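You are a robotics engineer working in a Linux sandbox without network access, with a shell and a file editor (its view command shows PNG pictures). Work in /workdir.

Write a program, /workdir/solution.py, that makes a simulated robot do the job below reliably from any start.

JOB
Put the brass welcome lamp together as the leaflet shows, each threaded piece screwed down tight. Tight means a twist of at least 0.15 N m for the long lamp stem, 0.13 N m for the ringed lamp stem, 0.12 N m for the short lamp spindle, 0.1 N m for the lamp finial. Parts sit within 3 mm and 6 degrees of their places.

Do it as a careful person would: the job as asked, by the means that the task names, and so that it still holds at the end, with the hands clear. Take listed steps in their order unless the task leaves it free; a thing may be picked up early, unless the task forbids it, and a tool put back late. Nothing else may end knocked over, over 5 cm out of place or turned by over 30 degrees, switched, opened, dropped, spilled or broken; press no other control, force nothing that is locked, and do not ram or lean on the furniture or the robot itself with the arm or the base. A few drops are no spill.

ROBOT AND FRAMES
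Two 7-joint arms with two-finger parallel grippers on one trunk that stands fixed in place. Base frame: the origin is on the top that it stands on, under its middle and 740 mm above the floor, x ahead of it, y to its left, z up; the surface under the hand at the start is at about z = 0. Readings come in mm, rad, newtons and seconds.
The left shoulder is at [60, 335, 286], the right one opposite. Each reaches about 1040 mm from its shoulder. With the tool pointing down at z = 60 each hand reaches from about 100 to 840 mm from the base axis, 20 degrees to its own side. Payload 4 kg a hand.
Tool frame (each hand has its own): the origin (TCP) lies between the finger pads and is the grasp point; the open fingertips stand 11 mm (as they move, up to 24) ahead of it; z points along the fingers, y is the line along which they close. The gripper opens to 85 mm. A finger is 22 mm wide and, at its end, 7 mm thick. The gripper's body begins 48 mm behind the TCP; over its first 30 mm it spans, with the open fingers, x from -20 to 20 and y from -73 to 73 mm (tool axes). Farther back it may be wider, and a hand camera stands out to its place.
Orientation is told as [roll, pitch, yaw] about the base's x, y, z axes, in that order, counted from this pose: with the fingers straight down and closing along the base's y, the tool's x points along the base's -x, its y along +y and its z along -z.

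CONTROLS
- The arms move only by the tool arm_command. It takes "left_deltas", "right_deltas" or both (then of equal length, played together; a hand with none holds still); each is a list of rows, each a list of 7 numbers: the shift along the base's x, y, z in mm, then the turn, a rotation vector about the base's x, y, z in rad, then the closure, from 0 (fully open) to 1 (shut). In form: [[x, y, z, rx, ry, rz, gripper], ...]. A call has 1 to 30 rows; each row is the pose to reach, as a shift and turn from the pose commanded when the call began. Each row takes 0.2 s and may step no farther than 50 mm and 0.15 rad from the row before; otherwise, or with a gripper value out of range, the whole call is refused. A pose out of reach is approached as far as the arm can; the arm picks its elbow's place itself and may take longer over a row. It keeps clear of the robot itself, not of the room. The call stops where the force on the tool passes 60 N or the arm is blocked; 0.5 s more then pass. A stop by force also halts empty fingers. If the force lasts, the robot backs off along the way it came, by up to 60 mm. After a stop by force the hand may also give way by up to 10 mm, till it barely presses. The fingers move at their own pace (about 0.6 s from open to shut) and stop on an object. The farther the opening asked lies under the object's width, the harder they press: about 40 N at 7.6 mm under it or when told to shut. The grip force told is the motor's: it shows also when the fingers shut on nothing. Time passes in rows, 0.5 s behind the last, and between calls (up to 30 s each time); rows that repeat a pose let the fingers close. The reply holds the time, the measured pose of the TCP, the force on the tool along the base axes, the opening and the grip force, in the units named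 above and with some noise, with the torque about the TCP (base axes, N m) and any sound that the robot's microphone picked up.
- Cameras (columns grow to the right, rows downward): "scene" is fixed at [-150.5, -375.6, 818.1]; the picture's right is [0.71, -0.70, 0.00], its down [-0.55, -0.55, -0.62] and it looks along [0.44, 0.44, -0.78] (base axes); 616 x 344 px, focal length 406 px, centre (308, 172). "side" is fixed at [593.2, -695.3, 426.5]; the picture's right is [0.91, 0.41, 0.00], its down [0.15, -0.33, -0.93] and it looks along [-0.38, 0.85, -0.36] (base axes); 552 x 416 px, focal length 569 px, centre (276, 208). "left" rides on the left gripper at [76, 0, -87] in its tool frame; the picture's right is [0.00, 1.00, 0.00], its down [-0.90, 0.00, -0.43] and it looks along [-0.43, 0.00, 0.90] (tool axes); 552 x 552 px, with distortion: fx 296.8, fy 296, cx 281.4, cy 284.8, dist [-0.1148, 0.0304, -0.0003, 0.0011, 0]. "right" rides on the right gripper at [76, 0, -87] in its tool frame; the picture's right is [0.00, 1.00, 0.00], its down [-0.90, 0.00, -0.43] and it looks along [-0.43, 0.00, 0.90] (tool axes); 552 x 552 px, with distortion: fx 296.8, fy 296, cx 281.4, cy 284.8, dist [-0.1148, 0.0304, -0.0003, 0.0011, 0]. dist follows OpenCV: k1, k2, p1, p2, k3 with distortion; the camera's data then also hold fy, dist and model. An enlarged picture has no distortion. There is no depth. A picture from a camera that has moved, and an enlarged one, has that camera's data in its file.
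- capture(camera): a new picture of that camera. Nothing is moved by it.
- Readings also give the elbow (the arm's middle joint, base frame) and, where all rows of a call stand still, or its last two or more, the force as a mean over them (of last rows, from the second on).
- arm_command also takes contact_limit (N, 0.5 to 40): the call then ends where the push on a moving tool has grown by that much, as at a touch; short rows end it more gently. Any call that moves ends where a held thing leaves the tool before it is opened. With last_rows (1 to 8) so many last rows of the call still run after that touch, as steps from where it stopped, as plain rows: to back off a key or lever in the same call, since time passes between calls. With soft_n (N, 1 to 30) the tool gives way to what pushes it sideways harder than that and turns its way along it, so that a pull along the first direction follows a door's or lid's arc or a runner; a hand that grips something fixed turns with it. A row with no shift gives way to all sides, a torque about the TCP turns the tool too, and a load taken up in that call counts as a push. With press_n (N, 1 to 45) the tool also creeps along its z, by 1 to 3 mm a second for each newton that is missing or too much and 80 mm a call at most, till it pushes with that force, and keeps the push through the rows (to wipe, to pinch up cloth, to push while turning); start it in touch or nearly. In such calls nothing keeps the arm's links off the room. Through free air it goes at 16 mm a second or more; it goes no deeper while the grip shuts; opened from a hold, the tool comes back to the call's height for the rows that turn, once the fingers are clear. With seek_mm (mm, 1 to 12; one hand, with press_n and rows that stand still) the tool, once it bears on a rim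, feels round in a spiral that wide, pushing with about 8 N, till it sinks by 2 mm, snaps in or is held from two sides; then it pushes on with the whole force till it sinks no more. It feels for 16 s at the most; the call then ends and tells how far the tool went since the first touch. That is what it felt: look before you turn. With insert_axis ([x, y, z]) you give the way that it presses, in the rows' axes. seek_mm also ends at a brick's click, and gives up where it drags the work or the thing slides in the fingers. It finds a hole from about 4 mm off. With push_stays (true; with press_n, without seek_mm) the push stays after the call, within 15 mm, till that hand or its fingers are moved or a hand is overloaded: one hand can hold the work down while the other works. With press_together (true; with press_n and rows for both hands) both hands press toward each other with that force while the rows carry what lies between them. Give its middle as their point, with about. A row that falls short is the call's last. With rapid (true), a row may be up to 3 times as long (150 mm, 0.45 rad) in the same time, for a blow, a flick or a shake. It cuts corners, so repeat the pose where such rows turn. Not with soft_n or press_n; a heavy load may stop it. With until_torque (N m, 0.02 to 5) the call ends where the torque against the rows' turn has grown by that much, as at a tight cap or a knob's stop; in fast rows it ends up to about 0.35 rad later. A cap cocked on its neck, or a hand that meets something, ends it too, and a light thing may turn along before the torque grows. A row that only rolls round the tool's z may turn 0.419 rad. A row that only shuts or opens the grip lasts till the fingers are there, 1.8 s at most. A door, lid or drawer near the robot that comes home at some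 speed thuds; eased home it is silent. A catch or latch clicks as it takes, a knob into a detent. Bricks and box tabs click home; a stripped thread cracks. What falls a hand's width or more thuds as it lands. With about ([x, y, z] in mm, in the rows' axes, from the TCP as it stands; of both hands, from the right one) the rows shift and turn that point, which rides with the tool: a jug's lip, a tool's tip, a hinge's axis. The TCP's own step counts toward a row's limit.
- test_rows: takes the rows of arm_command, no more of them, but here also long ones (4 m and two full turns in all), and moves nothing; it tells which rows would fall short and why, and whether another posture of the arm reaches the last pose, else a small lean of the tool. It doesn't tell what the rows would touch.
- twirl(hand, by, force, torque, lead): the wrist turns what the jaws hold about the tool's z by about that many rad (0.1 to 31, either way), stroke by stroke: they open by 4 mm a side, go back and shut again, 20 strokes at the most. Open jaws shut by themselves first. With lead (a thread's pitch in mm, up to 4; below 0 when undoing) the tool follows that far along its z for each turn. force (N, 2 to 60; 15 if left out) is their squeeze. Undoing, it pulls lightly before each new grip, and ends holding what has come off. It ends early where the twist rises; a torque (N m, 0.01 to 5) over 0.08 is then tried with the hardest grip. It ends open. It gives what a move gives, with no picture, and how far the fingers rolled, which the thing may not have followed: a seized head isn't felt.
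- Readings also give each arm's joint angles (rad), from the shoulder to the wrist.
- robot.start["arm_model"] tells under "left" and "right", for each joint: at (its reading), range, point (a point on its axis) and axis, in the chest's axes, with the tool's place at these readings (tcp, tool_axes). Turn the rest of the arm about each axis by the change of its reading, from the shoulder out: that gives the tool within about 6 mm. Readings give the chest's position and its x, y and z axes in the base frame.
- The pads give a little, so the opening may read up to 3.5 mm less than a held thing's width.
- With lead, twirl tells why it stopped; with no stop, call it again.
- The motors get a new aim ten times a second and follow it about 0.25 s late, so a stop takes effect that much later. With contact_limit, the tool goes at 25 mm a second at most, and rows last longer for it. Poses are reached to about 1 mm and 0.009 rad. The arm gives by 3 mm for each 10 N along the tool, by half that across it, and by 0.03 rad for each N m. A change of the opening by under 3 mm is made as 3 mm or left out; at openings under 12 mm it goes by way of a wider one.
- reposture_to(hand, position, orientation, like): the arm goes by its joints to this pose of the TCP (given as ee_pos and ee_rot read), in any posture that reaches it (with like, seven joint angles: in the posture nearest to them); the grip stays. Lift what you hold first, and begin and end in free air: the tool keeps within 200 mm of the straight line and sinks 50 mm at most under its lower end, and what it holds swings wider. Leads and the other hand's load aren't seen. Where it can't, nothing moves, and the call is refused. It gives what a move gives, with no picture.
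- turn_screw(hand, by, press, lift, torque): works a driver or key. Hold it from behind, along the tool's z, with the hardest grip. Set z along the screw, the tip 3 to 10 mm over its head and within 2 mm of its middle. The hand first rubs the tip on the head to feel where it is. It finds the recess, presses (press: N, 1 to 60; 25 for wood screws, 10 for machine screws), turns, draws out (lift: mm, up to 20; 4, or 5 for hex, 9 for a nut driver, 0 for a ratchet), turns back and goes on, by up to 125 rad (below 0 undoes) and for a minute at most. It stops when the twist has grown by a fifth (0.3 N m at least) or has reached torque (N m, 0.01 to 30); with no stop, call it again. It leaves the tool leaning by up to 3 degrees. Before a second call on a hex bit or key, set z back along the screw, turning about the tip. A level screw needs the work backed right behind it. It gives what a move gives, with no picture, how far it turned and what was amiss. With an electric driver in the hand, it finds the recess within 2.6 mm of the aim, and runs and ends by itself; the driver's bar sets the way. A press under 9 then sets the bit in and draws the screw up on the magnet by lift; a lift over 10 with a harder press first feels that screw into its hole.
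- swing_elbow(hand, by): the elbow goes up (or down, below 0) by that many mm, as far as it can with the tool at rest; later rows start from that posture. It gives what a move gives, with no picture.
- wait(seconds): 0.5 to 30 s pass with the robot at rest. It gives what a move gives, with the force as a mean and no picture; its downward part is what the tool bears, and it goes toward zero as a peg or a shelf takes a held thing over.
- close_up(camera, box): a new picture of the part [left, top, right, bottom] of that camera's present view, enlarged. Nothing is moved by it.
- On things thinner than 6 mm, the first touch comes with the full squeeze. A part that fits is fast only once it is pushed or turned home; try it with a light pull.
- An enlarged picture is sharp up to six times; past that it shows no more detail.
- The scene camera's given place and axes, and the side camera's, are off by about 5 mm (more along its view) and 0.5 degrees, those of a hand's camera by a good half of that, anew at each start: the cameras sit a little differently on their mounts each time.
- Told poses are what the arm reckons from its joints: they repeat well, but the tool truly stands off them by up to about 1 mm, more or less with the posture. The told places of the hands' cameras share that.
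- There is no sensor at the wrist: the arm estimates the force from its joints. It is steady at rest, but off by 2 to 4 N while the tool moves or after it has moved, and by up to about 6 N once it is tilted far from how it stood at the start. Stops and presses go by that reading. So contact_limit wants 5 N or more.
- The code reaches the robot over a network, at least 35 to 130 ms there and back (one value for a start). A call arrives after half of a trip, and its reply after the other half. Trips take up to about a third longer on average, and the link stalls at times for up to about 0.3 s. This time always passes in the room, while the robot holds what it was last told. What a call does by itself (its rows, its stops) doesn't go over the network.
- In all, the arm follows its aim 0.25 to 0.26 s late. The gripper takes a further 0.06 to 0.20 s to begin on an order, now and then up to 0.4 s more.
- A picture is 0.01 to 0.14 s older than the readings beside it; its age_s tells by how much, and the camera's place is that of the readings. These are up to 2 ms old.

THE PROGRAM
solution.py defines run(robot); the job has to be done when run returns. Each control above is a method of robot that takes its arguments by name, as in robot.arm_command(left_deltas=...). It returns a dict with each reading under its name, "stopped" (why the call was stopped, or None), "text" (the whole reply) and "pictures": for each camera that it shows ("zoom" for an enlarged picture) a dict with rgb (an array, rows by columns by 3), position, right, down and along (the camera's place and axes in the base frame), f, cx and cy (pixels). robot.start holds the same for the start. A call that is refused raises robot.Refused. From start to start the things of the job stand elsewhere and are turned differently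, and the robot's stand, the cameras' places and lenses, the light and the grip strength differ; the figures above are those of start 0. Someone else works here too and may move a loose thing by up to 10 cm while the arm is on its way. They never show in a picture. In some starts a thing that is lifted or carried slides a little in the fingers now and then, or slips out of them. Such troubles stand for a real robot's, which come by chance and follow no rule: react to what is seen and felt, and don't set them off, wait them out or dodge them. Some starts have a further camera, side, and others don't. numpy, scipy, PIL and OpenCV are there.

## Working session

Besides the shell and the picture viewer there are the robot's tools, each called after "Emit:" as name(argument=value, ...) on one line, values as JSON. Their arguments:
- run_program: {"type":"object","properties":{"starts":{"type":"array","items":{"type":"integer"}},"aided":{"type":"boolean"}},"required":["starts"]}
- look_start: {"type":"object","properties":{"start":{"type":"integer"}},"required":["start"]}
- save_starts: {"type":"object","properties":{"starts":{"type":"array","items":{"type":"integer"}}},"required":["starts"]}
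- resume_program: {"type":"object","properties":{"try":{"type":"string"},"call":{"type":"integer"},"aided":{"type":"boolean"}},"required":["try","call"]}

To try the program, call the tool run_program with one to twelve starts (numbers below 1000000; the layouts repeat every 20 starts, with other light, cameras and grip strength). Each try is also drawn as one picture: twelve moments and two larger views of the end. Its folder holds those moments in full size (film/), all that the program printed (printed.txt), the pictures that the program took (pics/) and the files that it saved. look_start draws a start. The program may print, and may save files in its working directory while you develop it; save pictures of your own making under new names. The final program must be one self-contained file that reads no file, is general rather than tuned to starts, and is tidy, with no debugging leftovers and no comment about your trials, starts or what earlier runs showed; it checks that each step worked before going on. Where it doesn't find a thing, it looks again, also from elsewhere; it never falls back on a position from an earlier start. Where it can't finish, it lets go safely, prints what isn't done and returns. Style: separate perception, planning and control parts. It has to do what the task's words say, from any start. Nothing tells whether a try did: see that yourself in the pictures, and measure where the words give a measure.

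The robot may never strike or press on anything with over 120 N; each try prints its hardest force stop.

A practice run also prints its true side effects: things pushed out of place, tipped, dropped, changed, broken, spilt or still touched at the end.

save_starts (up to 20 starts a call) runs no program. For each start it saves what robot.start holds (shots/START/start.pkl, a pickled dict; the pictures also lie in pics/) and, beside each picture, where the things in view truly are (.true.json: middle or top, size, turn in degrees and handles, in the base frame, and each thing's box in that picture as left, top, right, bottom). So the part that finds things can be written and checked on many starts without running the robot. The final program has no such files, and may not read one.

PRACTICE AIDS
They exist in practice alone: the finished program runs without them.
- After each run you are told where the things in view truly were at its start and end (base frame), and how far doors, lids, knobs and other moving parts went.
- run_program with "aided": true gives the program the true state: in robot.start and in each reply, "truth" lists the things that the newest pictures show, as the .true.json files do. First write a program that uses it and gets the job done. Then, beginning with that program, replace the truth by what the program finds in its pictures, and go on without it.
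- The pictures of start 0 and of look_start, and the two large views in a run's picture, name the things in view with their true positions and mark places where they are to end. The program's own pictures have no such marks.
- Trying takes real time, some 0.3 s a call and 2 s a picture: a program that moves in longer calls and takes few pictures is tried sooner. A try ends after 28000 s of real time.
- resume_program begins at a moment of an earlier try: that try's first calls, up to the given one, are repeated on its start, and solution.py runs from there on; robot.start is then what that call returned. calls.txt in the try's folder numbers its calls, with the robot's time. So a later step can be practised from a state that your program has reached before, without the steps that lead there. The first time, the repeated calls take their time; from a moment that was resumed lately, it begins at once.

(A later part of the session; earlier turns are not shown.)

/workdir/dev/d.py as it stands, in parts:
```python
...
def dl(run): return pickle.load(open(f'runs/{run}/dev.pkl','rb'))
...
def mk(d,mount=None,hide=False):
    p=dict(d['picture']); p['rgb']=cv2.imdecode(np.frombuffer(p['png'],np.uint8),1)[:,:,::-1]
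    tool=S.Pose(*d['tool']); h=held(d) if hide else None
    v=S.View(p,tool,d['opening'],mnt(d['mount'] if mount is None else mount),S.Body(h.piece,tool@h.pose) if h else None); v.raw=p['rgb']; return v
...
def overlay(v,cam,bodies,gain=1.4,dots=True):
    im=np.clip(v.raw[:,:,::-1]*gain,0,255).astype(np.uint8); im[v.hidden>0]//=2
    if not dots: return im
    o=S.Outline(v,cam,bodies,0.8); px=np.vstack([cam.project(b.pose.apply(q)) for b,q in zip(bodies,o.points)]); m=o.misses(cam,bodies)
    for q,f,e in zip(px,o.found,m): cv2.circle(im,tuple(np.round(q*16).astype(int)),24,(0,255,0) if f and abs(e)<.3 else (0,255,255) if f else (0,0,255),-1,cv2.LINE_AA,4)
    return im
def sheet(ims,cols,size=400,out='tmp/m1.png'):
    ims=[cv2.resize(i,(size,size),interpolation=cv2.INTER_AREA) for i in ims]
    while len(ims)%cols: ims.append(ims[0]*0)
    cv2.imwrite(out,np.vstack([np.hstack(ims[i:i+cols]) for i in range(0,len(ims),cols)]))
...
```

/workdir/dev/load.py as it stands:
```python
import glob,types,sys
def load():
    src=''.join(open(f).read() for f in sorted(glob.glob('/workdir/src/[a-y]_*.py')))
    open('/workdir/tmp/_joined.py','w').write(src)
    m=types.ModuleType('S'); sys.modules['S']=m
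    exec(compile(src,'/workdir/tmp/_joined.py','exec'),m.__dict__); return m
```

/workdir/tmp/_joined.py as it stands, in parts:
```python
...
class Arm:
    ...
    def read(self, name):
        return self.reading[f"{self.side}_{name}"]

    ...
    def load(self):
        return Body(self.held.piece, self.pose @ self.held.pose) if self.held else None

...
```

Emit:
run_program(starts=[20,21,22,23,24,26], aided=true)

```text
start 20: the program ran to its end; ended at 1231 s after 1100 calls; force stops 0; side effects: none; picture: runs/018_start20/film.png
truly, at the start (base frame, mm): lamp foot middle [289.0, 28.0, 30.0], turned 164.0 degrees; lamp drip dish middle [445.0, 75.0, 8.0], turned 93.0 degrees; wide lamp collar middle [332.0, -117.0, 6.0], turned -136.0 degrees; lamp oil bowl middle [170.0, -216.0, 12.0], turned 108.0 degrees; small lamp collar middle [160.0, -34.0, 6.0], turned -141.0 degrees; long lamp stem middle [484.0, -119.0, 40.0], turned 27.0 degrees; ringed lamp stem middle [406.0, 307.0, 40.0], turned 130.0 degrees; short lamp spindle middle [236.0, 265.0, 25.0], turned 50.0 degrees; lamp finial middle [181.0, 132.0, 24.0], turned 91.0 degrees; lamp leaflet middle [647.0, 52.0, 133.0], turned -92.0 degrees; bell push module middle [360.0, -390.0, 17.0], turned -90.0 degrees; switch module middle [270.0, -390.0, 17.0], turned -90.0 degrees
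truly, at the end (base frame, mm): lamp foot middle [289.0, 28.0, 30.0], turned 164.0 degrees; lamp drip dish middle [445.0, 75.0, 8.0], turned 93.0 degrees; wide lamp collar middle [332.0, -117.0, 6.0], turned -136.0 degrees; lamp oil bowl middle [164.0, -237.0, 12.0], turned 125.0 degrees; small lamp collar middle [160.0, -34.0, 6.0], turned -141.0 degrees; long lamp stem middle [240.0, -161.0, 40.0], turned -174.0 degrees; ringed lamp stem middle [481.0, -100.0, 40.0], turned -68.0 degrees; short lamp spindle middle [334.0, 148.0, 11.0], turned -18.0 degrees; lamp finial middle [440.0, 240.0, 24.0], turned -120.0 degrees; switch module middle [270.0, -390.0, 17.0], turned -90.0 degrees; switch module middle [270.0, -460.0, 17.0], turned -90.0 degrees; bell push module middle [360.0, -390.0, 17.0], turned -90.0 degrees; pilot light module middle [360.0, -460.0, 16.0], turned -90.0 degrees; switch module middle [270.0, -530.0, 17.0], turned -90.0 degrees; fuse holder module middle [360.0, -530.0, 18.0], turned -90.0 degrees; cover frame middle [455.0, -460.0, 4.0], turned -90.0 degrees
-----------------------------------------------------------------------------------------------------------------------------------------------------------------------------------------------------------------------------------------------------------------------------------------------------------------------------------------------------------------------------------------------------------------------------------------------------------------------------------------------------------------------------------------------------------------------------------------------------------------------------------------------------------------------------------------------------------------------------------------------------------------------------------------------------------------------------------------------------------------------------------------------------------------------------------------------------------------------------------------------------------------------------------------------------------------------------------------------------------------------------------------------------------------------------------------------------------------------------------------------------------------------------------------------------------------------------------------------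-------------------------------------------------------------------------------------------------------------------------------------------------------------------------------------------------------------------------------------------------------------------------------------------------------------------------------------------------------------------------------------------------------------------------------------------------------------------------------------------------------------------------------------------------------------------------------------------------------------------------------------------------------------------------------------------------------------------------------------------------------------------------------------------------------------------------------------------------------------------------------------------------------------------------------------------------------------------------------------------------------------------------------------------------------------------------------------------------------------------------------------------------------------------------------------------------------------------------------
END 1231.1 lamp foot

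start 21: the program ran to its end; ended at 136 s after 113 calls; force stops 0; side effects: none; picture: runs/018_start21/film.png
truly, at the start (base frame, mm): lamp foot middle [259.0, 182.0, 30.0], turned 30.0 degrees; lamp drip dish middle [226.0, 362.0, 8.0], turned -52.0 degrees; wide lamp collar middle [336.0, -13.0, 6.0], turned 101.0 degrees; lamp oil bowl middle [282.0, -186.0, 12.0], turned -59.0 degrees; small lamp collar middle [393.0, 185.0, 6.0], turned 62.0 degrees; long lamp stem middle [430.0, -156.0, 40.0], turned -144.0 degrees; ringed lamp stem middle [377.0, 255.0, 40.0], turned 31.0 degrees; short lamp spindle middle [417.0, 12.0, 25.0], turned -106.0 degrees; lamp finial middle [471.0, 281.0, 24.0], turned 34.0 degrees; lamp leaflet middle [647.0, 47.0, 133.0], turned -86.0 degrees; bell push module middle [360.0, -290.0, 17.0], turned -90.0 degrees
truly, at the end (base frame, mm): lamp foot middle [259.0, 182.0, 30.0], turned 30.0 degrees; lamp drip dish middle [320.0, 360.0, 8.0], turned -67.0 degrees; wide lamp collar middle [336.0, -13.0, 6.0], turned 101.0 degrees; lamp oil bowl middle [282.0, -186.0, 12.0], turned -59.0 degrees; small lamp collar middle [393.0, 185.0, 6.0], turned 62.0 degrees; long lamp stem middle [470.0, 90.0, 15.0], turned -127.0 degrees; ringed lamp stem middle [377.0, 255.0, 40.0], turned 31.0 degrees; short lamp spindle middle [417.0, 12.0, 25.0], turned -106.0 degrees; lamp finial middle [471.0, 281.0, 24.0], turned 34.0 degrees; lamp leaflet middle [647.0, 47.0, 133.0], turned -86.0 degrees; switch module middle [270.0, -430.0, 17.0], turned -90.0 degrees; switch module middle [270.0, -360.0, 17.0], turned -90.0 degrees; fuse holder module middle [360.0, -430.0, 18.0], turned -90.0 degrees; pilot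 light module middle [360.0, -360.0, 16.0], turned -90.0 degrees; switch module middle [270.0, -290.0, 17.0], turned -90.0 degrees; bell push module middle [360.0, -290.0, 17.0], turned -90.0 degrees
----------------------------------------------------------------------------------------------------------------------------------------------------------------------------------------------------------------------------------------------------------------------------------------------------------------------------------------------------------------------------------------------------------------------------------------------------------------------------------------------------------------------------------------------------------------------------------------------------------------------------------------------------------------------------------------------------------------------------------------------------------------------------------------------------------------------------------------------------------------------------------------------------------------------------------------------------------------------------------------------------------------------------------------------------------------------------------------------------------------------------------------------------------------------------------------------------------------------------------------------------------------------------------------------------------------------------------------------------------------------------------------------------------------------------------------------------------------------------------------------------------------------------------------------------------------------------------------------------------------------------------------------------------------------------------------------------------------------------------------------------------------------------------------------------------------------------------------------------------------------------------------------------------------------------------------------------------------------------------------------------------------------------------------------------------------------------------------------------------------------------------------------------------------------------------------------------------------------------------------------------------------------------------------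---------------------------------------------------------------------------------------------------------------------------------------------------------------------------------------------------------------------------------------------------------------------------------------
END 136.1 lamp foot

start 22: the program ran to its end; ended at 821 s after 500 calls; force stops 0; side effects: none; picture: runs/018_start22/film.png
truly, at the start (base frame, mm): lamp foot middle [295.0, -69.0, 30.0], turned -91.0 degrees; lamp drip dish middle [340.0, 97.0, 8.0], turned -148.0 degrees; wide lamp collar middle [131.0, -87.0, 6.0], turned -50.0 degrees; lamp oil bowl middle [237.0, -261.0, 12.0], turned -127.0 degrees; small lamp collar middle [307.0, 350.0, 6.0], turned -134.0 degrees; long lamp stem middle [85.0, 41.0, 40.0], turned 144.0 degrees; ringed lamp stem middle [257.0, 231.0, 40.0], turned -92.0 degrees; short lamp spindle middle [226.0, 181.0, 25.0], turned 154.0 degrees; lamp finial middle [391.0, -102.0, 24.0], turned 50.0 degrees; lamp leaflet middle [552.0, 50.0, 133.0], turned -87.0 degrees; bell push module middle [260.0, -390.0, 17.0], turned -90.0 degrees; cover frame middle [355.0, -460.0, 4.0], turned -90.0 degrees; pilot light module middle [260.0, -460.0, 16.0], turned -90.0 degrees; switch module middle [170.0, -390.0, 17.0], turned -90.0 degrees
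truly, at the end (base frame, mm): lamp foot middle [295.0, -69.0, 30.0], turned -91.0 degrees; lamp drip dish middle [340.0, 97.0, 8.0], turned -148.0 degrees; wide lamp collar middle [131.0, -87.0, 6.0], turned -50.0 degrees; lamp oil bowl middle [234.0, -239.0, 12.0], turned -112.0 degrees; small lamp collar middle [319.0, 359.0, 6.0], turned -133.0 degrees; long lamp stem middle [180.0, 100.0, 40.0], turned 81.0 degrees; ringed lamp stem middle [400.0, 0.0, 40.0], turned -53.0 degrees; short lamp spindle middle [394.0, -150.0, 11.0], turned 176.0 degrees; lamp finial middle [380.0, 240.0, 24.0], turned -165.0 degrees; bell push module middle [260.0, -390.0, 17.0], turned -90.0 degrees; pilot light module middle [260.0, -460.0, 16.0], turned -90.0 degrees; switch module middle [170.0, -390.0, 17.0], turned -90.0 degrees; switch module middle [170.0, -460.0, 17.0], turned -90.0 degrees; cover frame middle [355.0, -460.0, 4.0], turned -90.0 degrees; fuse holder module middle [260.0, -530.0, 18.0], turned -90.0 degrees; switch module middle [170.0, -530.0, 17.0], turned -90.0 degrees
--------------------------------------------------------------------------------------------------------------------------------------------------------------------------------------------------------------------------------------------------------------------------------------------------------------------------------------------------------------------------------------------------------------------------------------------------------------------------------------------------------------------------------------------------------------------------------------------------------------------------------------------------------------------------------------------------------------------------------------------------------------------------------------------------------------------------------------------------------------------------------------------------------------------------------------------------------------------------------------------------------------------------------------------------------------------------------------------------------------------------------------------------------------------------------------------------------------------------------------------------------------------------------------------------------------------------------------------------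-----------------------------------------------------------------------------------------------------------------------------------------------------------------------------------------------------------------------------------------------------------------------------------------------------------------------------------------------------------------------------------------------------------------------------------------------------------------------------------------------------------------------------------------------------------------------------------------------------------------------------------------------------------------------------------------------------------------------------------------------------------------------------------------------------------------------------------------------------------------------------------------------------------------------------------------------------------------------------------------------------------------------------------------------------------------------------------------------------------------------------------------------------------------------------------------------------------------------------
END 820.6 lamp foot

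start 23: the program ran to its end; ended at 244 s after 231 calls; force stops 0; side effects: none; picture: runs/018_start23/film.png
truly, at the start (base frame, mm): lamp foot middle [269.0, -48.0, 30.0], turned 47.0 degrees; lamp drip dish middle [159.0, 153.0, 8.0], turned 134.0 degrees; wide lamp collar middle [400.0, -85.0, 6.0], turned -32.0 degrees; lamp oil bowl middle [399.0, -361.0, 12.0], turned 101.0 degrees; small lamp collar middle [457.0, 107.0, 6.0], turned -59.0 degrees; long lamp stem middle [438.0, -210.0, 40.0], turned -23.0 degrees; ringed lamp stem middle [410.0, 25.0, 40.0], turned 117.0 degrees; short lamp spindle middle [496.0, -1.0, 25.0], turned 83.0 degrees; lamp finial middle [472.0, -70.0, 24.0], turned -93.0 degrees; lamp leaflet middle [654.0, -92.0, 133.0], turned -91.0 degrees; bell push module middle [360.0, -490.0, 17.0], turned -90.0 degrees; switch module middle [270.0, -490.0, 17.0], turned -90.0 degrees; cover frame middle [455.0, -560.0, 4.0], turned -90.0 degrees; pilot light module middle [360.0, -560.0, 16.0], turned -90.0 degrees
truly, at the end (base frame, mm): lamp foot middle [269.0, -48.0, 30.0], turned 47.0 degrees; lamp drip dish middle [159.0, 153.0, 8.0], turned 134.0 degrees; wide lamp collar middle [400.0, -85.0, 6.0], turned -32.0 degrees; lamp oil bowl middle [399.0, -361.0, 12.0], turned 101.0 degrees; small lamp collar middle [457.0, 107.0, 6.0], turned -59.0 degrees; long lamp stem middle [380.0, 239.0, 40.0], turned 89.0 degrees; ringed lamp stem middle [410.0, 25.0, 40.0], turned 117.0 degrees; short lamp spindle middle [496.0, -1.0, 25.0], turned 83.0 degrees; lamp finial middle [472.0, -70.0, 24.0], turned -93.0 degrees; switch module middle [270.0, -490.0, 17.0], turned -90.0 degrees; bell push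 module middle [360.0, -490.0, 17.0], turned -90.0 degrees; lamp leaflet middle [654.0, -92.0, 133.0], turned -91.0 degrees; switch module middle [270.0, -560.0, 17.0], turned -90.0 degrees; pilot light module middle [360.0, -560.0, 16.0], turned -90.0 degrees; switch module middle [270.0, -630.0, 17.0], turned -90.0 degrees
---------------------------------------------------------------------------------------------------------------------------------------------------------------------------------------------------------------------------------------------------------------------------------------------------------------------------------------------------------------------------------------------------------------------------------------------------------------------------------------------------------------------------------------------------------------------------------------------------------------------------------------------------------------------------------------------------------------------------------------------------------------------------------------------------------------------------------------------------------------------------------------------------------------------------------------------------------------------------------------------------------------------------------------------------------------------------------------------------------------------------------------------------------------------------------------------------------------------------------------------------------------------------------------------------------------------------------------------------------------------------------------------------------------------------------------------------------------------------------------------------------------------------------------------------------------------------------------------------------------------------------------------------------------------------------------------------------------------------------------------------------------------------------------------------------------------------------------------------------------------------------------------------------------------------------------------------------------------------------------------------------------------------------------------------------------------------------------------------------------------------------------------------------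----------------------------------------------------------------------------------------------------------------------------------------------------------------------------------------------------------------------------------------------------------------------------------------------------------------------------------------------------------------------------------------------------------------------
END 243.8 lamp foot

start 24: the program ran to its end; ended at 742 s after 553 calls; force stops 0; side effects: none; picture: runs/018_start24/film.png
truly, at the start (base frame, mm): lamp foot middle [219.0, 105.0, 30.0], turned 52.0 degrees; lamp drip dish middle [262.0, 372.0, 8.0], turned 43.0 degrees; wide lamp collar middle [286.0, -176.0, 6.0], turned -59.0 degrees; lamp oil bowl middle [451.0, -15.0, 12.0], turned 87.0 degrees; small lamp collar middle [407.0, 358.0, 6.0], turned 99.0 degrees; long lamp stem middle [419.0, -163.0, 40.0], turned -76.0 degrees; ringed lamp stem middle [492.0, 284.0, 40.0], turned -62.0 degrees; short lamp spindle middle [208.0, 250.0, 25.0], turned -147.0 degrees; lamp finial middle [371.0, 92.0, 24.0], turned 109.0 degrees; lamp leaflet middle [665.0, 110.0, 133.0], turned -90.0 degrees; bell push module middle [360.0, -340.0, 17.0], turned -90.0 degrees
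truly, at the end (base frame, mm): lamp foot middle [219.0, 105.0, 30.0], turned 52.0 degrees; lamp drip dish middle [320.0, 220.0, 8.0], turned 102.0 degrees; wide lamp collar middle [286.0, -176.0, 6.0], turned -59.0 degrees; lamp oil bowl middle [451.0, -15.0, 12.0], turned 87.0 degrees; small lamp collar middle [407.0, 358.0, 6.0], turned 99.0 degrees; long lamp stem middle [340.0, -260.0, 40.0], turned -97.0 degrees; ringed lamp stem middle [522.0, -200.0, 40.0], turned -57.0 degrees; short lamp spindle middle [441.0, -160.0, 25.0], turned -64.0 degrees; lamp finial middle [460.0, 100.0, 24.0], turned -166.0 degrees; switch module middle [270.0, -410.0, 17.0], turned -90.0 degrees; switch module middle [270.0, -340.0, 17.0], turned -90.0 degrees; pilot light module middle [360.0, -410.0, 16.0], turned -90.0 degrees; switch module middle [270.0, -480.0, 17.0], turned -90.0 degrees; bell push module middle [360.0, -340.0, 17.0], turned -90.0 degrees; fuse holder module middle [360.0, -480.0, 18.0], turned -90.0 degrees; cover frame middle [455.0, -410.0, 4.0], turned -90.0 degrees
--------------------------------------------------------------------------------------------------------------------------------------------------------------------------------------------------------------------------------------------------------------------------------------------------------------------------------------------------------------------------------------------------------------------------------------------------------------------------------------------------------------------------------------------------------------------------------------------------------------------------------------------------------------------------------------------------------------------------------------------------------------------------------------------------------------------------------------------------------------------------------------------------------------------------------------------------------------------------------------------------------------------------------------------------------------------------------------------------------------------------------------------------------------------------------------------------------------------------------------------------------------------------------------------------------------------------------------------------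-----------------------------------------------------------------------------------------------------------------------------------------------------------------------------------------------------------------------------------------------------------------------------------------------------------------------------------------------------------------------------------------------------------------------------------------------------------------------------------------------------------------------------------------------------------------------------------------------------------------------------------------------------------------------------------------------------------------------------------------------------------------------------------------------------------------------------------------------------------------------------------------------------------------------------------------------------------------------------------------------------------------------------------------------------------------------------------------------------------------------------------------------------------------------------------------------------------------------------
END 741.7 lamp foot

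start 26: the program ran to its end; ended at 727 s after 482 calls; force stops 0; side effects: none; picture: runs/018_start26/film.png
truly, at the start (base frame, mm): lamp foot middle [250.0, -18.0, 30.0], turned 84.0 degrees; lamp drip dish middle [262.0, 159.0, 8.0], turned -40.0 degrees; wide lamp collar middle [474.0, -9.0, 6.0], turned 97.0 degrees; lamp oil bowl middle [259.0, -197.0, 12.0], turned 92.0 degrees; small lamp collar middle [366.0, 42.0, 6.0], turned -5.0 degrees; long lamp stem middle [102.0, -3.0, 40.0], turned -150.0 degrees; ringed lamp stem middle [467.0, -123.0, 40.0], turned 67.0 degrees; short lamp spindle middle [420.0, 286.0, 25.0], turned 83.0 degrees; lamp finial middle [360.0, -73.0, 24.0], turned 71.0 degrees; bell push module middle [360.0, -390.0, 17.0], turned -90.0 degrees; lamp leaflet middle [650.0, -1.0, 133.0], turned -91.0 degrees; cover frame middle [455.0, -460.0, 4.0], turned -90.0 degrees; pilot light module middle [360.0, -460.0, 16.0], turned -90.0 degrees; switch module middle [270.0, -390.0, 17.0], turned -90.0 degrees; switch module middle [270.0, -460.0, 17.0], turned -90.0 degrees; fuse holder module middle [360.0, -530.0, 18.0], turned -90.0 degrees
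truly, at the end (base frame, mm): lamp foot middle [250.0, -18.0, 30.0], turned 84.0 degrees; lamp drip dish middle [262.0, 159.0, 8.0], turned -40.0 degrees; wide lamp collar middle [474.0, -9.0, 6.0], turned 97.0 degrees; lamp oil bowl middle [259.0, -197.0, 12.0], turned 92.0 degrees; small lamp collar middle [366.0, 42.0, 6.0], turned -5.0 degrees; long lamp stem middle [460.0, 220.0, 40.0], turned 110.0 degrees; ringed lamp stem middle [501.0, -180.0, 40.0], turned 142.0 degrees; short lamp spindle middle [441.0, 80.0, 25.0], turned -83.0 degrees; lamp finial middle [423.0, -78.0, 24.0], turned 164.0 degrees; switch module middle [270.0, -390.0, 17.0], turned -90.0 degrees; switch module middle [270.0, -460.0, 17.0], turned -90.0 degrees; bell push module middle [360.0, -390.0, 17.0], turned -90.0 degrees; pilot light module middle [360.0, -460.0, 16.0], turned -90.0 degrees; switch module middle [270.0, -530.0, 17.0], turned -90.0 degrees; fuse holder module middle [360.0, -530.0, 18.0], turned -90.0 degrees; cover frame middle [455.0, -460.0, 4.0], turned -90.0 degrees
---------------------------------------------------------------------------------------------------------------------------------------------------------------------------------------------------------------------------------------------------------------------------------------------------------------------------------------------------------------------------------------------------------------------------------------------------------------------------------------------------------------------------------------------------------------------------------------------------------------------------------------------------------------------------------------------------------------------------------------------------------------------------------------------------------------------------------------------------------------------------------------------------------------------------------------------------------------------------------------------------------------------------------------------------------------------------------------------------------------------------------------------------------------------------------------------------------------------------------------------------------------------------------------------------------------------------------------------------------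----------------------------------------------------------------------------------------------------------------------------------------------------------------------------------------------------------------------------------------------------------------------------------------------------------------------------------------------------------------------------------------------------------------------------------------------------------------------------------------------------------------------------------------------------------------------------------------------------------------------------------------------------------------------------------------------------------------------------------------------------------------------------------------------------------------------------------------------------------------------------------------------------------------------------------------------------------------------------------------------------------------------------------------------------------------------------------------------------------------------------------------------------------------------------------------------------------------------
END 726.6 lamp foot
```

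```bash
cd /workdir && for s in 20 21 22 23 24 26; do echo "== $s"; grep -E "GRIP|PUT|LIES|RESULT|Setback|Error|Traceback|File|leant|heard|stopped" runs/018_start$s/printed.txt | cut -c1-190; done
```

```text
== 20
   GRIP lean 0.3 tilt 0.3 [238.0, 261.0, 30.0] q [0.91, 0.59, 0.33, 2.49, 0.05, 0.32, -2.49] elbow [210.0, 148.0, 635.0]
   PUT lean 0.3 piece 0.0 [240.1, 260.0, -0.2] q [0.92, 0.59, 0.34, 2.47, 0.01, 0.34, -2.47] elbow [209.0, 146.0, 634.0]
Setback: not found
LIES long lamp stem [242.0, -130.0, 15.0] [-0.5, 0.87, -0.01]
   GRIP lean 0.53 tilt 1.05 [222.0, -95.0, 28.0] q [0.91, 0.87, -0.64, 2.08, 0.92, 1.07, -0.14] elbow [262.0, -82.0, 560.0]
   PUT lean 1.05 piece 0.0 [239.9, -160.5, 0.2] q [1.27, 1.13, 0.38, 1.61, -0.01, 1.46, -2.75] elbow [180.0, 32.0, 464.0]
   GRIP lean 0.6 tilt 0.6 [154.0, -288.0, 33.0] q [1.1, 0.74, 0.4, 2.47, -0.17, 0.56, -2.64] elbow [195.0, -76.0, 593.0]
   PUT lean 0.6 piece 0.0 [159.7, -239.6, 0.1] q [1.33, 0.74, 0.37, 2.35, -0.11, 0.67, -2.73] elbow [135.0, -54.0, 594.0]
RESULT long lamp stem True
LIES lamp finial [433.0, 242.0, 11.0] [-0.09, -1.0, 0.04]
   GRIP lean 0.48 tilt 1.05 [431.0, 216.0, 28.0] q [0.73, 0.93, -0.2, 1.51, -0.4, 0.35, -2.12] elbow [315.0, -109.0, 537.0]
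   PUT lean 1.05 piece 0.0 [439.6, 240.3, 1.2] q [1.6, 1.2, 0.71, 1.97, -0.04, -0.79, -0.78] elbow [56.0, 64.0, 433.0]
Setback: it found no way there; nothing moved
LIES lamp finial [441.0, 241.0, 0.0] [0.0, 0.0, 1.0]
RESULT lamp finial True
LIES ringed lamp stem [468.0, -95.0, 14.0] [-0.82, 0.58, -0.01]
   GRIP lean 0.53 tilt 1.05 [436.0, -73.0, 28.0] q [0.7, 0.83, -0.36, 1.92, 1.18, 0.87, 0.57] elbow [300.0, -135.0, 571.0]
   PUT lean 1.05 piece 0.0 [480.4, -100.0, 0.9] q [0.56, 1.23, -0.63, 2.38, 2.2, 1.74, -3.06] elbow [399.0, -128.0, 431.0]
RESULT ringed lamp stem True
Setback: not found
Setback: not found
LIES short lamp spindle [333.0, 172.0, 15.0] [0.04, -0.99, -0.14]
Setback: the short lamp spindle cannot be stood up
RESULT short lamp spindle False
== 21
   GRIP lean 0.3 tilt -0.3 [229.0, 363.0, 30.0] q [-0.44, 0.61, -0.3, 2.44, 0.33, 0.44, -0.41] elbow [272.0, 437.0, 633.0]
   PUT lean 0.3 piece 0.0 [320.2, 360.2, 0.1] q [-0.36, 0.69, -0.38, 2.15, 0.39, 0.68, -0.31] elbow [305.0, 429.0, 613.0]
Setback: the left arm stopped on its way: out of reach
Traceback (most recent call last):
  File "solution.py", line 1693, in run
  File "solution.py", line 1747, in _run
    print("RESULT", piece.name, job.persist(tip) and job.persist(mend))
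  File "solution.py", line 1611, in persist
  File "solution.py", line 1724, in tip
  File "solution.py", line 1441, in make_room
AttributeError: 'NoneType' object has no attribute 'upright'
== 22
   GRIP lean 0.17 tilt -0.17 [245.0, -263.0, 33.0] q [0.21, 0.53, -0.15, 2.49, 0.22, 0.3, -0.3] elbow [269.0, -290.0, 649.0]
   PUT lean 0.17 piece 0.0 [239.5, -240.0, 0.3] q [0.34, 0.54, -0.18, 2.47, 0.32, 0.32, -0.29] elbow [265.0, -264.0, 648.0]
   GRIP lean 0.17 tilt 0.17 [308.0, 348.0, 26.0] q [0.4, 0.57, 0.35, 2.51, -0.13, 0.11, -1.54] elbow [272.0, 246.0, 640.0]
   PUT lean 0.17 piece 0.0 [320.6, 359.5, 0.1] q [0.36, 0.57, 0.36, 2.47, -0.15, 0.14, -1.48] elbow [277.0, 254.0, 638.0]
   GRIP lean 0.0 tilt -0.0 [392.0, -103.0, 28.0] q [0.83, 0.88, -0.15, 1.47, 0.16, 0.8, -0.26] elbow [283.0, 95.0, 555.0]
   PUT lean 0.0 piece 0.0 [400.3, -140.2, -0.0] q [0.86, 0.94, -0.15, 1.32, 0.16, 0.89, -0.27] elbow [285.0, 76.0, 535.0]
LIES long lamp stem [470.0, -227.0, 15.0] [-0.98, 0.19, -0.0]
   GRIP lean 0.37 tilt 1.2 [431.0, -218.0, 28.0] q [1.05, 0.76, 0.82, 2.38, 1.14, -0.33, 1.3] elbow [213.0, -79.0, 587.0]
   PUT lean 1.21 piece 0.0 [179.6, 99.7, -0.1] q [-0.17, 1.7, -0.96, 2.39, 0.33, -0.47, 1.63] elbow [470.0, -409.0, 235.0]
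RESULT long lamp stem True
LIES lamp finial [390.0, 238.0, 9.0] [-0.74, -0.67, 0.06]
   GRIP lean 0.92 tilt -0.6 [368.0, 219.0, 25.0] q [1.3, 0.97, 0.06, 1.99, -0.58, -0.74, 0.08] elbow [160.0, 3.0, 523.0]
   PUT lean 0.61 piece 0.01 [380.7, 240.5, 0.3] q [1.52, 0.93, 0.45, 1.68, 0.45, 0.14, 1.9] elbow [82.0, 9.0, 534.0]
RESULT lamp finial True
LIES ringed lamp stem [400.0, -7.0, 12.0] [-0.08, -1.0, 0.01]
   GRIP lean 0.51 tilt 1.06 [397.0, -46.0, 28.0] q [0.78, 1.14, -0.54, 1.14, 0.72, 1.5, 0.24] elbow [337.0, 67.0, 464.0]
   PUT lean 1.07 piece 0.01 [400.4, -0.1, 1.3] q [-0.01, 1.09, -0.26, 2.36, 0.96, -1.0, 0.43] elbow [433.0, 341.0, 480.0]
RESULT ringed lamp stem True
LIES short lamp spindle [397.0, -126.0, 14.0] [-0.06, -0.99, -0.15]
Setback: the short lamp spindle cannot be stood up
LIES short lamp spindle [397.0, -126.0, 14.0] [-0.07, -0.99, -0.14]
Setback: the short lamp spindle cannot be stood up
LIES short lamp spindle [397.0, -126.0, 15.0] [-0.06, -0.99, -0.15]
Setback: the short lamp spindle cannot be stood up
RESULT short lamp spindle False
== 23
LIES long lamp stem [380.0, 190.0, 15.0] [-0.93, -0.37, -0.02]
   GRIP lean 0.39 tilt 1.2 [345.0, 176.0, 27.0] q [0.66, 0.64, -0.24, 2.44, 1.71, 0.51, 0.23] elbow [262.0, 181.0, 623.0]
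   PUT lean 1.21 piece 0.01 [379.9, 240.1, 0.2] q [-0.32, 1.52, -0.87, 1.08, 0.3, 1.9, 2.4] elbow [456.0, 470.0, 312.0]
Setback: the left arm stopped on its way: out of reach
Setback: the left arm stopped on its way: out of reach
Setback: the left arm stopped on its way: out of reach
RESULT long lamp stem False
Setback: the left arm stopped on its way: out of reach
Setback: the left arm stopped on its way: out of reach
Setback: the left arm stopped on its way: out of reach
RESULT lamp finial False
Setback: the left arm stopped on its way: out of reach
Setback: the left arm stopped on its way: out of reach
Setback: the left arm stopped on its way: out of reach
RESULT ringed lamp stem False
Setback: the left arm stopped on its way: out of reach
Setback: the left arm stopped on its way: out of reach
Setback: the left arm stopped on its way: out of reach
RESULT short lamp spindle False
Setback: the left arm stopped on its way: out of reach
Setback: the left arm stopped on its way: out of reach
Setback: the left arm stopped on its way: out of reach
== 24
   GRIP lean 0.17 tilt 0.17 [264.0, 374.0, 30.0] q [-0.63, 0.58, -0.4, 2.47, 0.47, 0.3, 2.16] elbow [242.0, 471.0, 638.0]
   PUT lean 0.17 piece 0.0 [320.2, 219.6, -0.1] q [0.01, 0.56, -0.28, 2.48, -0.07, 0.04, 1.15] elbow [283.0, 333.0, 643.0]
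LIES long lamp stem [318.0, -275.0, 15.0] [-0.83, 0.56, -0.0]
   GRIP lean 0.31 tilt 1.4 [292.0, -254.0, 34.0] q [0.42, 0.61, -0.29, 2.37, 0.85, 0.56, 1.09] elbow [280.0, -238.0, 633.0]
   PUT lean 1.21 piece 0.19 [339.5, -259.9, 3.1] q [-0.34, 1.41, -0.71, 1.28, 0.22, 1.77, 2.5] elbow [448.0, -476.0, 356.0]
RESULT long lamp stem True
LIES lamp finial [454.0, 105.0, 10.0] [-0.3, -0.95, 0.03]
   GRIP lean 0.49 tilt 1.05 [446.0, 81.0, 28.0] q [0.6, 0.95, -0.42, 1.59, 0.82, 1.15, 0.44] elbow [343.0, 143.0, 534.0]
   PUT lean 1.05 piece 0.01 [460.1, 99.4, 0.1] q [0.03, 1.12, 0.13, 2.42, 0.99, -1.35, 0.3] elbow [439.0, 324.0, 469.0]
RESULT lamp finial True
Setback: it found no way there; nothing moved
   GRIP lean 0.38 tilt 1.2 [499.0, 153.0, 28.0] q [0.91, 0.74, 0.51, 2.09, 2.49, -0.12, -0.15] elbow [241.0, 107.0, 593.0]
   PUT lean 1.19 piece 0.01 [520.1, -120.3, -0.4] q [0.98, 1.16, -0.23, 1.91, 2.26, 1.3, -2.93] elbow [278.0, 12.0, 454.0]
LIES ringed lamp stem [430.0, -262.0, 14.0] [-0.58, 0.81, -0.01]
   GRIP lean 0.32 tilt 1.4 [414.0, -235.0, 34.0] q [-0.04, 0.88, -0.76, 1.9, 0.9, 1.06, 0.97] elbow [382.0, -352.0, 556.0]
   PUT lean 1.2 piece 0.2 [522.1, -199.5, 3.1] q [0.33, 1.42, -0.7, 2.31, 2.21, 2.06, -3.07] elbow [455.0, -201.0, 352.0]
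Setback: the right arm stopped on its way: out of reach
LIES ringed lamp stem [522.0, -200.0, 0.0] [0.0, 0.0, 1.0]
RESULT ringed lamp stem True
LIES short lamp spindle [437.0, -162.0, 14.0] [-0.91, 0.38, -0.16]
   GRIP lean 0.68 tilt 1.05 [412.0, -153.0, 27.0] q [1.71, 1.05, 0.86, 1.89, 1.22, -0.18, 0.92] elbow [16.0, -34.0, 492.0]
   PUT lean 1.06 piece 0.01 [440.2, -161.0, -0.2] q [1.33, 1.11, 0.42, 2.18, -0.12, -1.08, -0.45] elbow [155.0, -37.0, 469.0]
RESULT short lamp spindle True
== 26
LIES long lamp stem [466.0, 227.0, 15.0] [-0.38, -0.93, 0.01]
   GRIP lean 1.11 tilt -0.45 [449.0, 185.0, 22.0] q [-0.03, 1.75, -1.26, 1.98, -0.15, -0.82, 1.73] elbow [474.0, -353.0, 216.0]
   PUT lean 0.45 piece 0.0 [459.9, 219.6, -0.0] q [1.34, 1.03, 0.44, 1.21, 0.06, 0.74, 1.95] elbow [149.0, 22.0, 498.0]
RESULT long lamp stem True
LIES lamp finial [394.0, -31.0, 11.0] [-0.98, 0.2, 0.04]
   GRIP lean 0.78 tilt -0.75 [367.0, -26.0, 27.0] q [1.67, 0.93, 0.54, 2.28, -0.76, -0.42, -0.42] elbow [32.0, -7.0, 536.0]
   [360] arm_command: stopped in row 3 (left hand): the held thing left the tool; the commanded pose is now the measured one
Setback: the lamp finial has slipped out of the hand
LIES lamp finial [380.0, -57.0, 11.0] [-1.0, 0.06, 0.03]
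   GRIP lean 0.49 tilt 1.05 [356.0, -57.0, 28.0] q [0.88, 0.71, -0.27, 2.28, 1.67, 0.61, 0.4] elbow [239.0, -124.0, 606.0]
   PUT lean 1.05 piece 0.01 [422.6, -78.4, 0.3] q [0.61, 1.44, -0.87, 2.36, 2.07, 2.05, -3.07] elbow [405.0, -96.0, 345.0]
Setback: the right arm stopped on its way: out of reach
LIES lamp finial [423.0, -78.0, 0.0] [0.0, 0.0, 1.0]
RESULT lamp finial True
LIES ringed lamp stem [423.0, -181.0, 14.0] [-0.93, 0.38, -0.01]
   GRIP lean 0.53 tilt 1.05 [388.0, -168.0, 28.0] q [0.65, 0.73, -0.31, 2.38, 1.74, 0.72, 0.17] elbow [286.0, -165.0, 600.0]
   PUT lean 1.05 piece 0.0 [500.2, -180.1, 0.5] q [0.36, 1.29, -0.76, 2.35, 2.1, 1.85, -3.06] elbow [440.0, -196.0, 406.0]
Setback: the right arm stopped on its way: out of reach
LIES ringed lamp stem [500.0, -180.0, 0.0] [0.0, 0.0, 1.0]
RESULT ringed lamp stem True
LIES short lamp spindle [433.0, 82.0, 15.0] [-0.99, -0.03, -0.16]
   GRIP lean 0.68 tilt 1.05 [408.0, 82.0, 28.0] q [0.95, 0.79, -0.09, 2.36, 2.07, 0.74, 0.04] elbow [238.0, 89.0, 581.0]
   PUT lean 1.05 piece 0.01 [440.4, 80.2, -0.2] q [0.59, 1.4, -0.81, 2.36, 2.13, 1.98, -3.06] elbow [408.0, 106.0, 360.0]
Setback: the left arm stopped on its way: out of reach
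LIES short lamp spindle [440.0, 80.0, 0.0] [0.0, 0.0, 1.0]
RESULT short lamp spindle True
   [716] arm_command: the left upper arm leant on something, up to 20 N | stopped in row 12 (left hand): the arm was blocked; the commanded pose is now the measured one
Setback: the left arm stopped on its way: stopped in row 12 (left hand): the arm was blocked; the commanded pose is now the measured one
   [718] arm_command: the left upper arm leant on something, up to 7 N
   [719] arm_command: the left upper arm leant on something, up to 40 N | stopped in row 3 (left hand): the arm was blocked (upper arm on something outside); the commanded pose is now the me
Setback: the left arm stopped on its way: stopped in row 3 (left hand): the arm was blocked (upper arm on something outside); the commanded pose is now the measured one
   [720] arm_command: the left upper arm leant on something, up to 23 N
   [727] reposture_to: the left upper arm leant on something, up to 20 N
```

```bash
cd /workdir && python3 - <<'EOF'
import pickle,numpy as np,glob
np.set_printoptions(suppress=True,linewidth=200,precision=3)
s=pickle.load(open(sorted(glob.glob('shots/*/start.pkl'))[0],'rb'))
m=s['arm_model']
for side in m:
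    print(side, [k for k in m[side]] if isinstance(m[side],dict) else type(m[side]))
    d=m[side]
    for j in (d['joints'] if isinstance(d,dict) and 'joints' in d else d): print('  ',j)
    print({k:v for k,v in d.items() if k!='joints'})
EOF
grep -n "reposture" runs/018_start26/calls.txt | head -12 | cut -c1-200; grep -n -B1 -A1 "reposture" runs/018_start26/calls.txt | cut -c1-60 | head -30
```

```text
left ['at', 'range', 'point', 'axis', 'slides', 'tcp', 'tool_axes']
   at
   range
   point
   axis
   slides
   tcp
   tool_axes
{'at': [-0.05114, 0.12043, -0.34453, 1.77971, 0.04259, 1.24948, 2.83721], 'range': [[-3.05433, 3.05433], [-2.19911, 2.19911], [-3.05433, 3.05433], [0.03491, 2.53073], [-3.05433, 3.05433], [-2.04204, 2.04204], [-3.05433, 3.05433]], 'point': [[60.0, 330.0, -128.3], [59.7, 335.4, 0.0], [84.6, 343.0, 208.9], [108.0, 338.2, 418.0], [294.8, 272.8, 352.3], [390.6, 242.5, 318.8], [390.5, 242.4, 151.3]], 'axis': [[0.0, 0.0, -1.0], [-0.0511, 0.9987, 0.0], [0.1199, 0.0061, 0.9928], [0.2867, 0.9572, -0.0406], [0.905, -0.2845, -0.3164], [0.2998, 0.954, -0.0002], [-0.0007, 0.0, -1.0]], 'slides': [False, False, False, False, False, False, False], 'tcp': [390.4, 242.4, 9.3], 'tool_axes': [[-1.0, 0.0001, 0.0007], [0.0001, 1.0, 0.0], [-0.0007, 0.0, -1.0]]}
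right ['at', 'range', 'point', 'axis', 'slides', 'tcp', 'tool_axes']
   at
   range
   point
   axis
   slides
   tcp
   tool_axes
{'at': [0.39985, 0.49672, -0.34872, 1.41564, 0.17157, 1.2596, 2.37993], 'range': [[-3.05433, 3.05433], [-2.19911, 2.19911], [-3.05433, 3.05433], [0.03491, 2.53073], [-3.05433, 3.05433], [-2.04204, 2.04204], [-3.05433, 3.05433]], 'point': [[60.0, -330.0, -128.3], [62.1, -335.0, 0.0], [156.9, -301.8, 185.0], [245.1, -258.0, 371.0], [384.5, -116.2, 308.1], [457.3, -46.4, 275.7], [457.1, -46.3, 108.2]], 'axis': [[0.0, 0.0, 1.0], [-0.3893, 0.9211, 0.0], [-0.4389, -0.1855, -0.8792], [-0.6425, 0.7488, 0.1628], [-0.6884, -0.6574, 0.3065], [-0.6906, 0.7233, 0.0003], [0.0005, 0.0, 1.0]], 'slides': [False, False, False, False, False, False, False], 'tcp': [457.1, -46.3, -33.8], 'tool_axes': [[-1.0, -0.0005, 0.0005], [-0.0005, 1.0, 0.0], [-0.0005, 0.0, -1.0]]}
3:3 10.9 s reposture_to
4:4 18.8 s reposture_to
31:31 36.4 s reposture_to
92:92 115.3 s reposture_to
161:161 206.3 s reposture_to
183:183 248.7 s reposture_to
210:210 287.0 s reposture_to
282:282 415.7 s reposture_to
334:334 500.6 s reposture_to
362:362 543.2 s reposture_to
396:396 597.3 s reposture_to
416:416 632.9 s reposture_to
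2-2 3.2 s arm_command
3:3 10.9 s reposture_to
4:4 18.8 s reposture_to
5-5 18.9 s test_rows
--
30-30 35.4 s arm_command
31:31 36.4 s reposture_to
32-32 36.6 s test_rows
--
91-91 109.1 s arm_command
92:92 115.3 s reposture_to
93-93 115.5 s test_rows
--
160-160 203.9 s arm_command
161:161 206.3 s reposture_to
162-162 207.7 s arm_command
--
182-182 241.8 s arm_command
183:183 248.7 s reposture_to
184-184 248.8 s test_rows
--
209-209 282.7 s arm_command
210:210 287.0 s reposture_to
211-211 287.2 s test_rows
--
281-281 408.3 s arm_command
282:282 415.7 s reposture_to
283-283 417.1 s arm_command
--
333-333 493.9 s arm_command
```

```bash
cd /workdir && grep -v "^DEV identify" runs/018_start20/printed.txt | cut -c1-150 | sed -n '1,200p' | grep -E "study|strays|Setback|LIES|RESULT" | head -60
```

```text
[31 v17] look_around strays [[448.0, -381.0], [347.0, -411.0]]
[39 v18] look_around strays [[409.0, 25.0], [286.0, -30.0], [167.0, -266.0]]
[42 v20] look_around strays [[459.0, -462.0], [442.0, 16.0], [360.0, -398.0], [288.0, -36.0], [166.0, -265.0]]
[44 v21] look_around strays [[458.0, 17.0], [461.0, -461.0], [298.0, -34.0], [164.0, -267.0]]
[46 v22] look_around strays [[465.0, 19.0], [464.0, -433.0], [349.0, -417.0], [306.0, -31.0]]
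[146 v40] look_around strays [[455.0, -393.0], [225.0, -101.0]]
[168 v46] study [225.0, -101.0, 10.0] -> missing ['long lamp stem']
[172 v47] look_around strays [[458.0, -430.0], [225.0, -101.0]]
[221 v60] study [458.0, -430.0, 10.0] -> missing ['long lamp stem']
[235 v61] look_around strays [[227.0, -100.0]]
[238 v62] look_around strays [[229.0, -104.0]]
[240 v63] look_around strays [[227.0, -102.0]]
[248 v64] look_around strays [[455.0, -412.0], [224.0, -101.0]]
[250 v65] look_around strays [[455.0, -399.0], [353.0, -409.0], [223.0, -102.0]]
[253 v67] look_around strays [[426.0, -425.0], [226.0, -100.0]]
[255 v68] look_around strays [[227.0, -104.0]]
[256 v69] look_around strays [[227.0, -106.0]]
[265 v70] look_around strays [[229.0, -106.0]]
[268 v72] look_around strays [[220.0, -93.0]]
[270 v74] look_around strays [[226.0, -106.0]]
[273 v77] look_around strays [[446.0, -382.0], [347.0, -412.0], [222.0, -97.0]]
[296 v83] study [446.0, -382.0, 10.0] -> missing ['long lamp stem']
[301 v84] look_around strays [[225.0, -101.0]]
[304 v87] look_around strays [[456.0, -458.0], [357.0, -393.0], [226.0, -101.0]]
[324 v93] study [456.0, -458.0, 10.0] -> missing ['long lamp stem']
[346 v99] study [357.0, -393.0, 10.0] -> missing ['long lamp stem']
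[351 v100] look_around strays [[458.0, -456.0], [224.0, -101.0]]
[353 v102] look_around strays [[457.0, -424.0], [345.0, -408.0], [222.0, -102.0]]
[356 v104] look_around strays [[443.0, -386.0], [224.0, -103.0]]
[358 v105] look_around strays [[227.0, -105.0]]
[360 v106] look_around strays [[223.0, -104.0]]
[364 v107] look_around strays [[464.0, -453.0], [352.0, -390.0]]
[367 v110] look_around strays [[435.0, -458.0], [362.0, -387.0], [227.0, -101.0]]
[370 v111] look_around strays [[456.0, -451.0], [357.0, -401.0], [224.0, -100.0]]
[380 v112] look_around strays [[227.0, -104.0]]
[382 v113] look_around strays [[227.0, -103.0]]
[385 v114] look_around strays [[457.0, -391.0], [354.0, -408.0], [225.0, -102.0]]
[388 v116] look_around strays [[227.0, -107.0]]
[394 v118] look_around strays [[227.0, -106.0]]
Setback: not found
[398 v119] look_around strays [[227.0, -102.0]]
[420 v125] study [227.0, -102.0, 10.0] -> missing []
LIES long lamp stem [242.0, -130.0, 15.0] [-0.5, 0.87, -0.01]
[493 v133] look_around strays [[429.0, -425.0]]
RESULT long lamp stem True
[528 v138] look_around strays [[432.0, 223.0]]
[548 v144] study [432.0, 223.0, 10.0] -> missing []
LIES lamp finial [433.0, 242.0, 11.0] [-0.09, -1.0, 0.04]
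Setback: it found no way there; nothing moved
LIES lamp finial [441.0, 241.0, 0.0] [0.0, 0.0, 1.0]
RESULT lamp finial True
[657 v155] look_around strays [[446.0, -78.0], [455.0, -396.0]]
[679 v161] study [446.0, -78.0, 10.0] -> missing []
LIES ringed lamp stem [468.0, -95.0, 14.0] [-0.82, 0.58, -0.01]
[725 v166] look_around strays [[457.0, -426.0], [348.0, -407.0]]
RESULT ringed lamp stem True
[763 v172] look_around strays [[334.0, 156.0]]
[783 v178] study [334.0, 156.0, 10.0] -> missing ['short lamp spindle']
[788 v181] look_around strays [[334.0, 157.0]]
[790 v184] look_around strays [[335.0, 156.0]]
```

```bash
cd /workdir && grep -n "DEV identify" runs/018_start20/printed.txt | cut -c1-130 | awk 'NR<=5 || /spindle/' | head -24; grep -E "study" runs/018_start20/printed.txt | tail -12; cat > tmp/v1.py <<'EOF'
exec(open('dev/d.py').read())
D=dl('018_start20'); V=D['views']
ims=[]
for i in list(range(40,46))+list(range(172,178)):
    v=mk(V[i]); ims.append(overlay(v,None,None,dots=False))
sheet(ims,6,250)
EOF
python3 tmp/v1.py
```

```text
20:DEV identify long lamp stem 0.8 0.95 0.75 0.75 1029 [ 242.2 -130.    15.8] [-0.5   0.87 -0.01]
21:DEV identify long lamp stem 0.7 0.42 0.11 0.16 121 [ 242.8 -129.5   17.3] [-0.61  0.44 -0.65]
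22:DEV identify long lamp stem 0.69 0.18 0.04 0.05 54 [ 241.3 -126.4   15.5] [-0.97  0.15 -0.17]
23:DEV identify long lamp stem 0.69 0.95 0.75 0.75 1030 [ 242.2 -130.    15.7] [-0.5   0.87 -0.01]
24:DEV identify long lamp stem 0.67 0.69 0.35 0.45 484 [208.7 -71.8  15.3] [ 0.5  -0.87  0.01]
136:DEV identify short lamp spindle 0.88 0.93 0.72 0.72 698 [333.3 172.   14.7] [ 0.03 -0.99 -0.16]
137:DEV identify short lamp spindle 0.79 0.64 0.16 0.19 160 [334.6 171.7  13.1] [-0.17 -0.98  0.08]
138:DEV identify short lamp spindle 0.75 0.93 0.72 0.72 699 [333.3 172.   14.6] [ 0.03 -0.99 -0.16]
139:DEV identify short lamp spindle 0.67 0.7 0.28 0.33 166 [332.3 166.4   3.9] [ 0.15 -0.51  0.85]
140:DEV identify short lamp spindle 0.65 0.76 0.36 0.39 280 [333.2 169.4   5.3] [ 0.04 -0.76  0.64]
173:DEV identify short lamp spindle 0.88 0.94 0.74 0.74 714 [333.3 172.2  14.4] [ 0.04 -0.99 -0.14]
174:DEV identify short lamp spindle 0.78 0.65 0.18 0.21 174 [334.1 171.4  12.2] [-0.14 -0.98  0.17]
175:DEV identify short lamp spindle 0.74 0.94 0.74 0.74 716 [333.2 172.2  14.2] [ 0.04 -0.99 -0.14]
176:DEV identify short lamp spindle 0.67 0.69 0.31 0.37 160 [332.9 164.9   4.6] [ 0.14 -0.38  0.91]
177:DEV identify short lamp spindle 0.65 0.76 0.35 0.38 272 [333.4 169.5   5.8] [ 0.04 -0.77  0.64]
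208:DEV identify short lamp spindle 0.88 0.93 0.73 0.73 707 [333.3 172.   14.7] [ 0.04 -0.99 -0.14]
209:DEV identify short lamp spindle 0.79 0.93 0.72 0.72 701 [333.3 172.   14.7] [ 0.04 -0.99 -0.14]
210:DEV identify short lamp spindle 0.74 0.93 0.73 0.73 708 [333.3 172.   14.7] [ 0.04 -0.99 -0.14]
211:DEV identify short lamp spindle 0.66 0.69 0.3 0.36 156 [332.5 164.8   4.8] [ 0.15 -0.38  0.91]
212:DEV identify short lamp spindle 0.65 0.94 0.75 0.75 727 [333.2 172.   14.6] [ 0.04 -0.99 -0.14]
[679 v161] study [446.0, -78.0, 10.0] -> missing []
[783 v178] study [334.0, 156.0, 10.0] -> missing ['short lamp spindle']
[847 v212] study [446.0, -382.0, 10.0] -> missing ['short lamp spindle']
[874 v223] study [456.0, -458.0, 10.0] -> missing ['short lamp spindle']
[897 v229] study [357.0, -392.0, 10.0] -> missing ['short lamp spindle']
[924 v241] study [456.0, -425.0, 10.0] -> missing ['short lamp spindle']
[992 v286] study [334.0, 156.0, 10.0] -> missing ['short lamp spindle']
[1050 v313] study [445.0, -381.0, 10.0] -> missing ['short lamp spindle']
[1078 v324] study [457.0, -458.0, 10.0] -> missing ['short lamp spindle']
[1101 v330] study [358.0, -393.0, 10.0] -> missing ['short lamp spindle']
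[1128 v342] study [457.0, -427.0, 10.0] -> missing ['short lamp spindle']
[1196 v386] study [334.0, 156.0, 10.0] -> missing []
```

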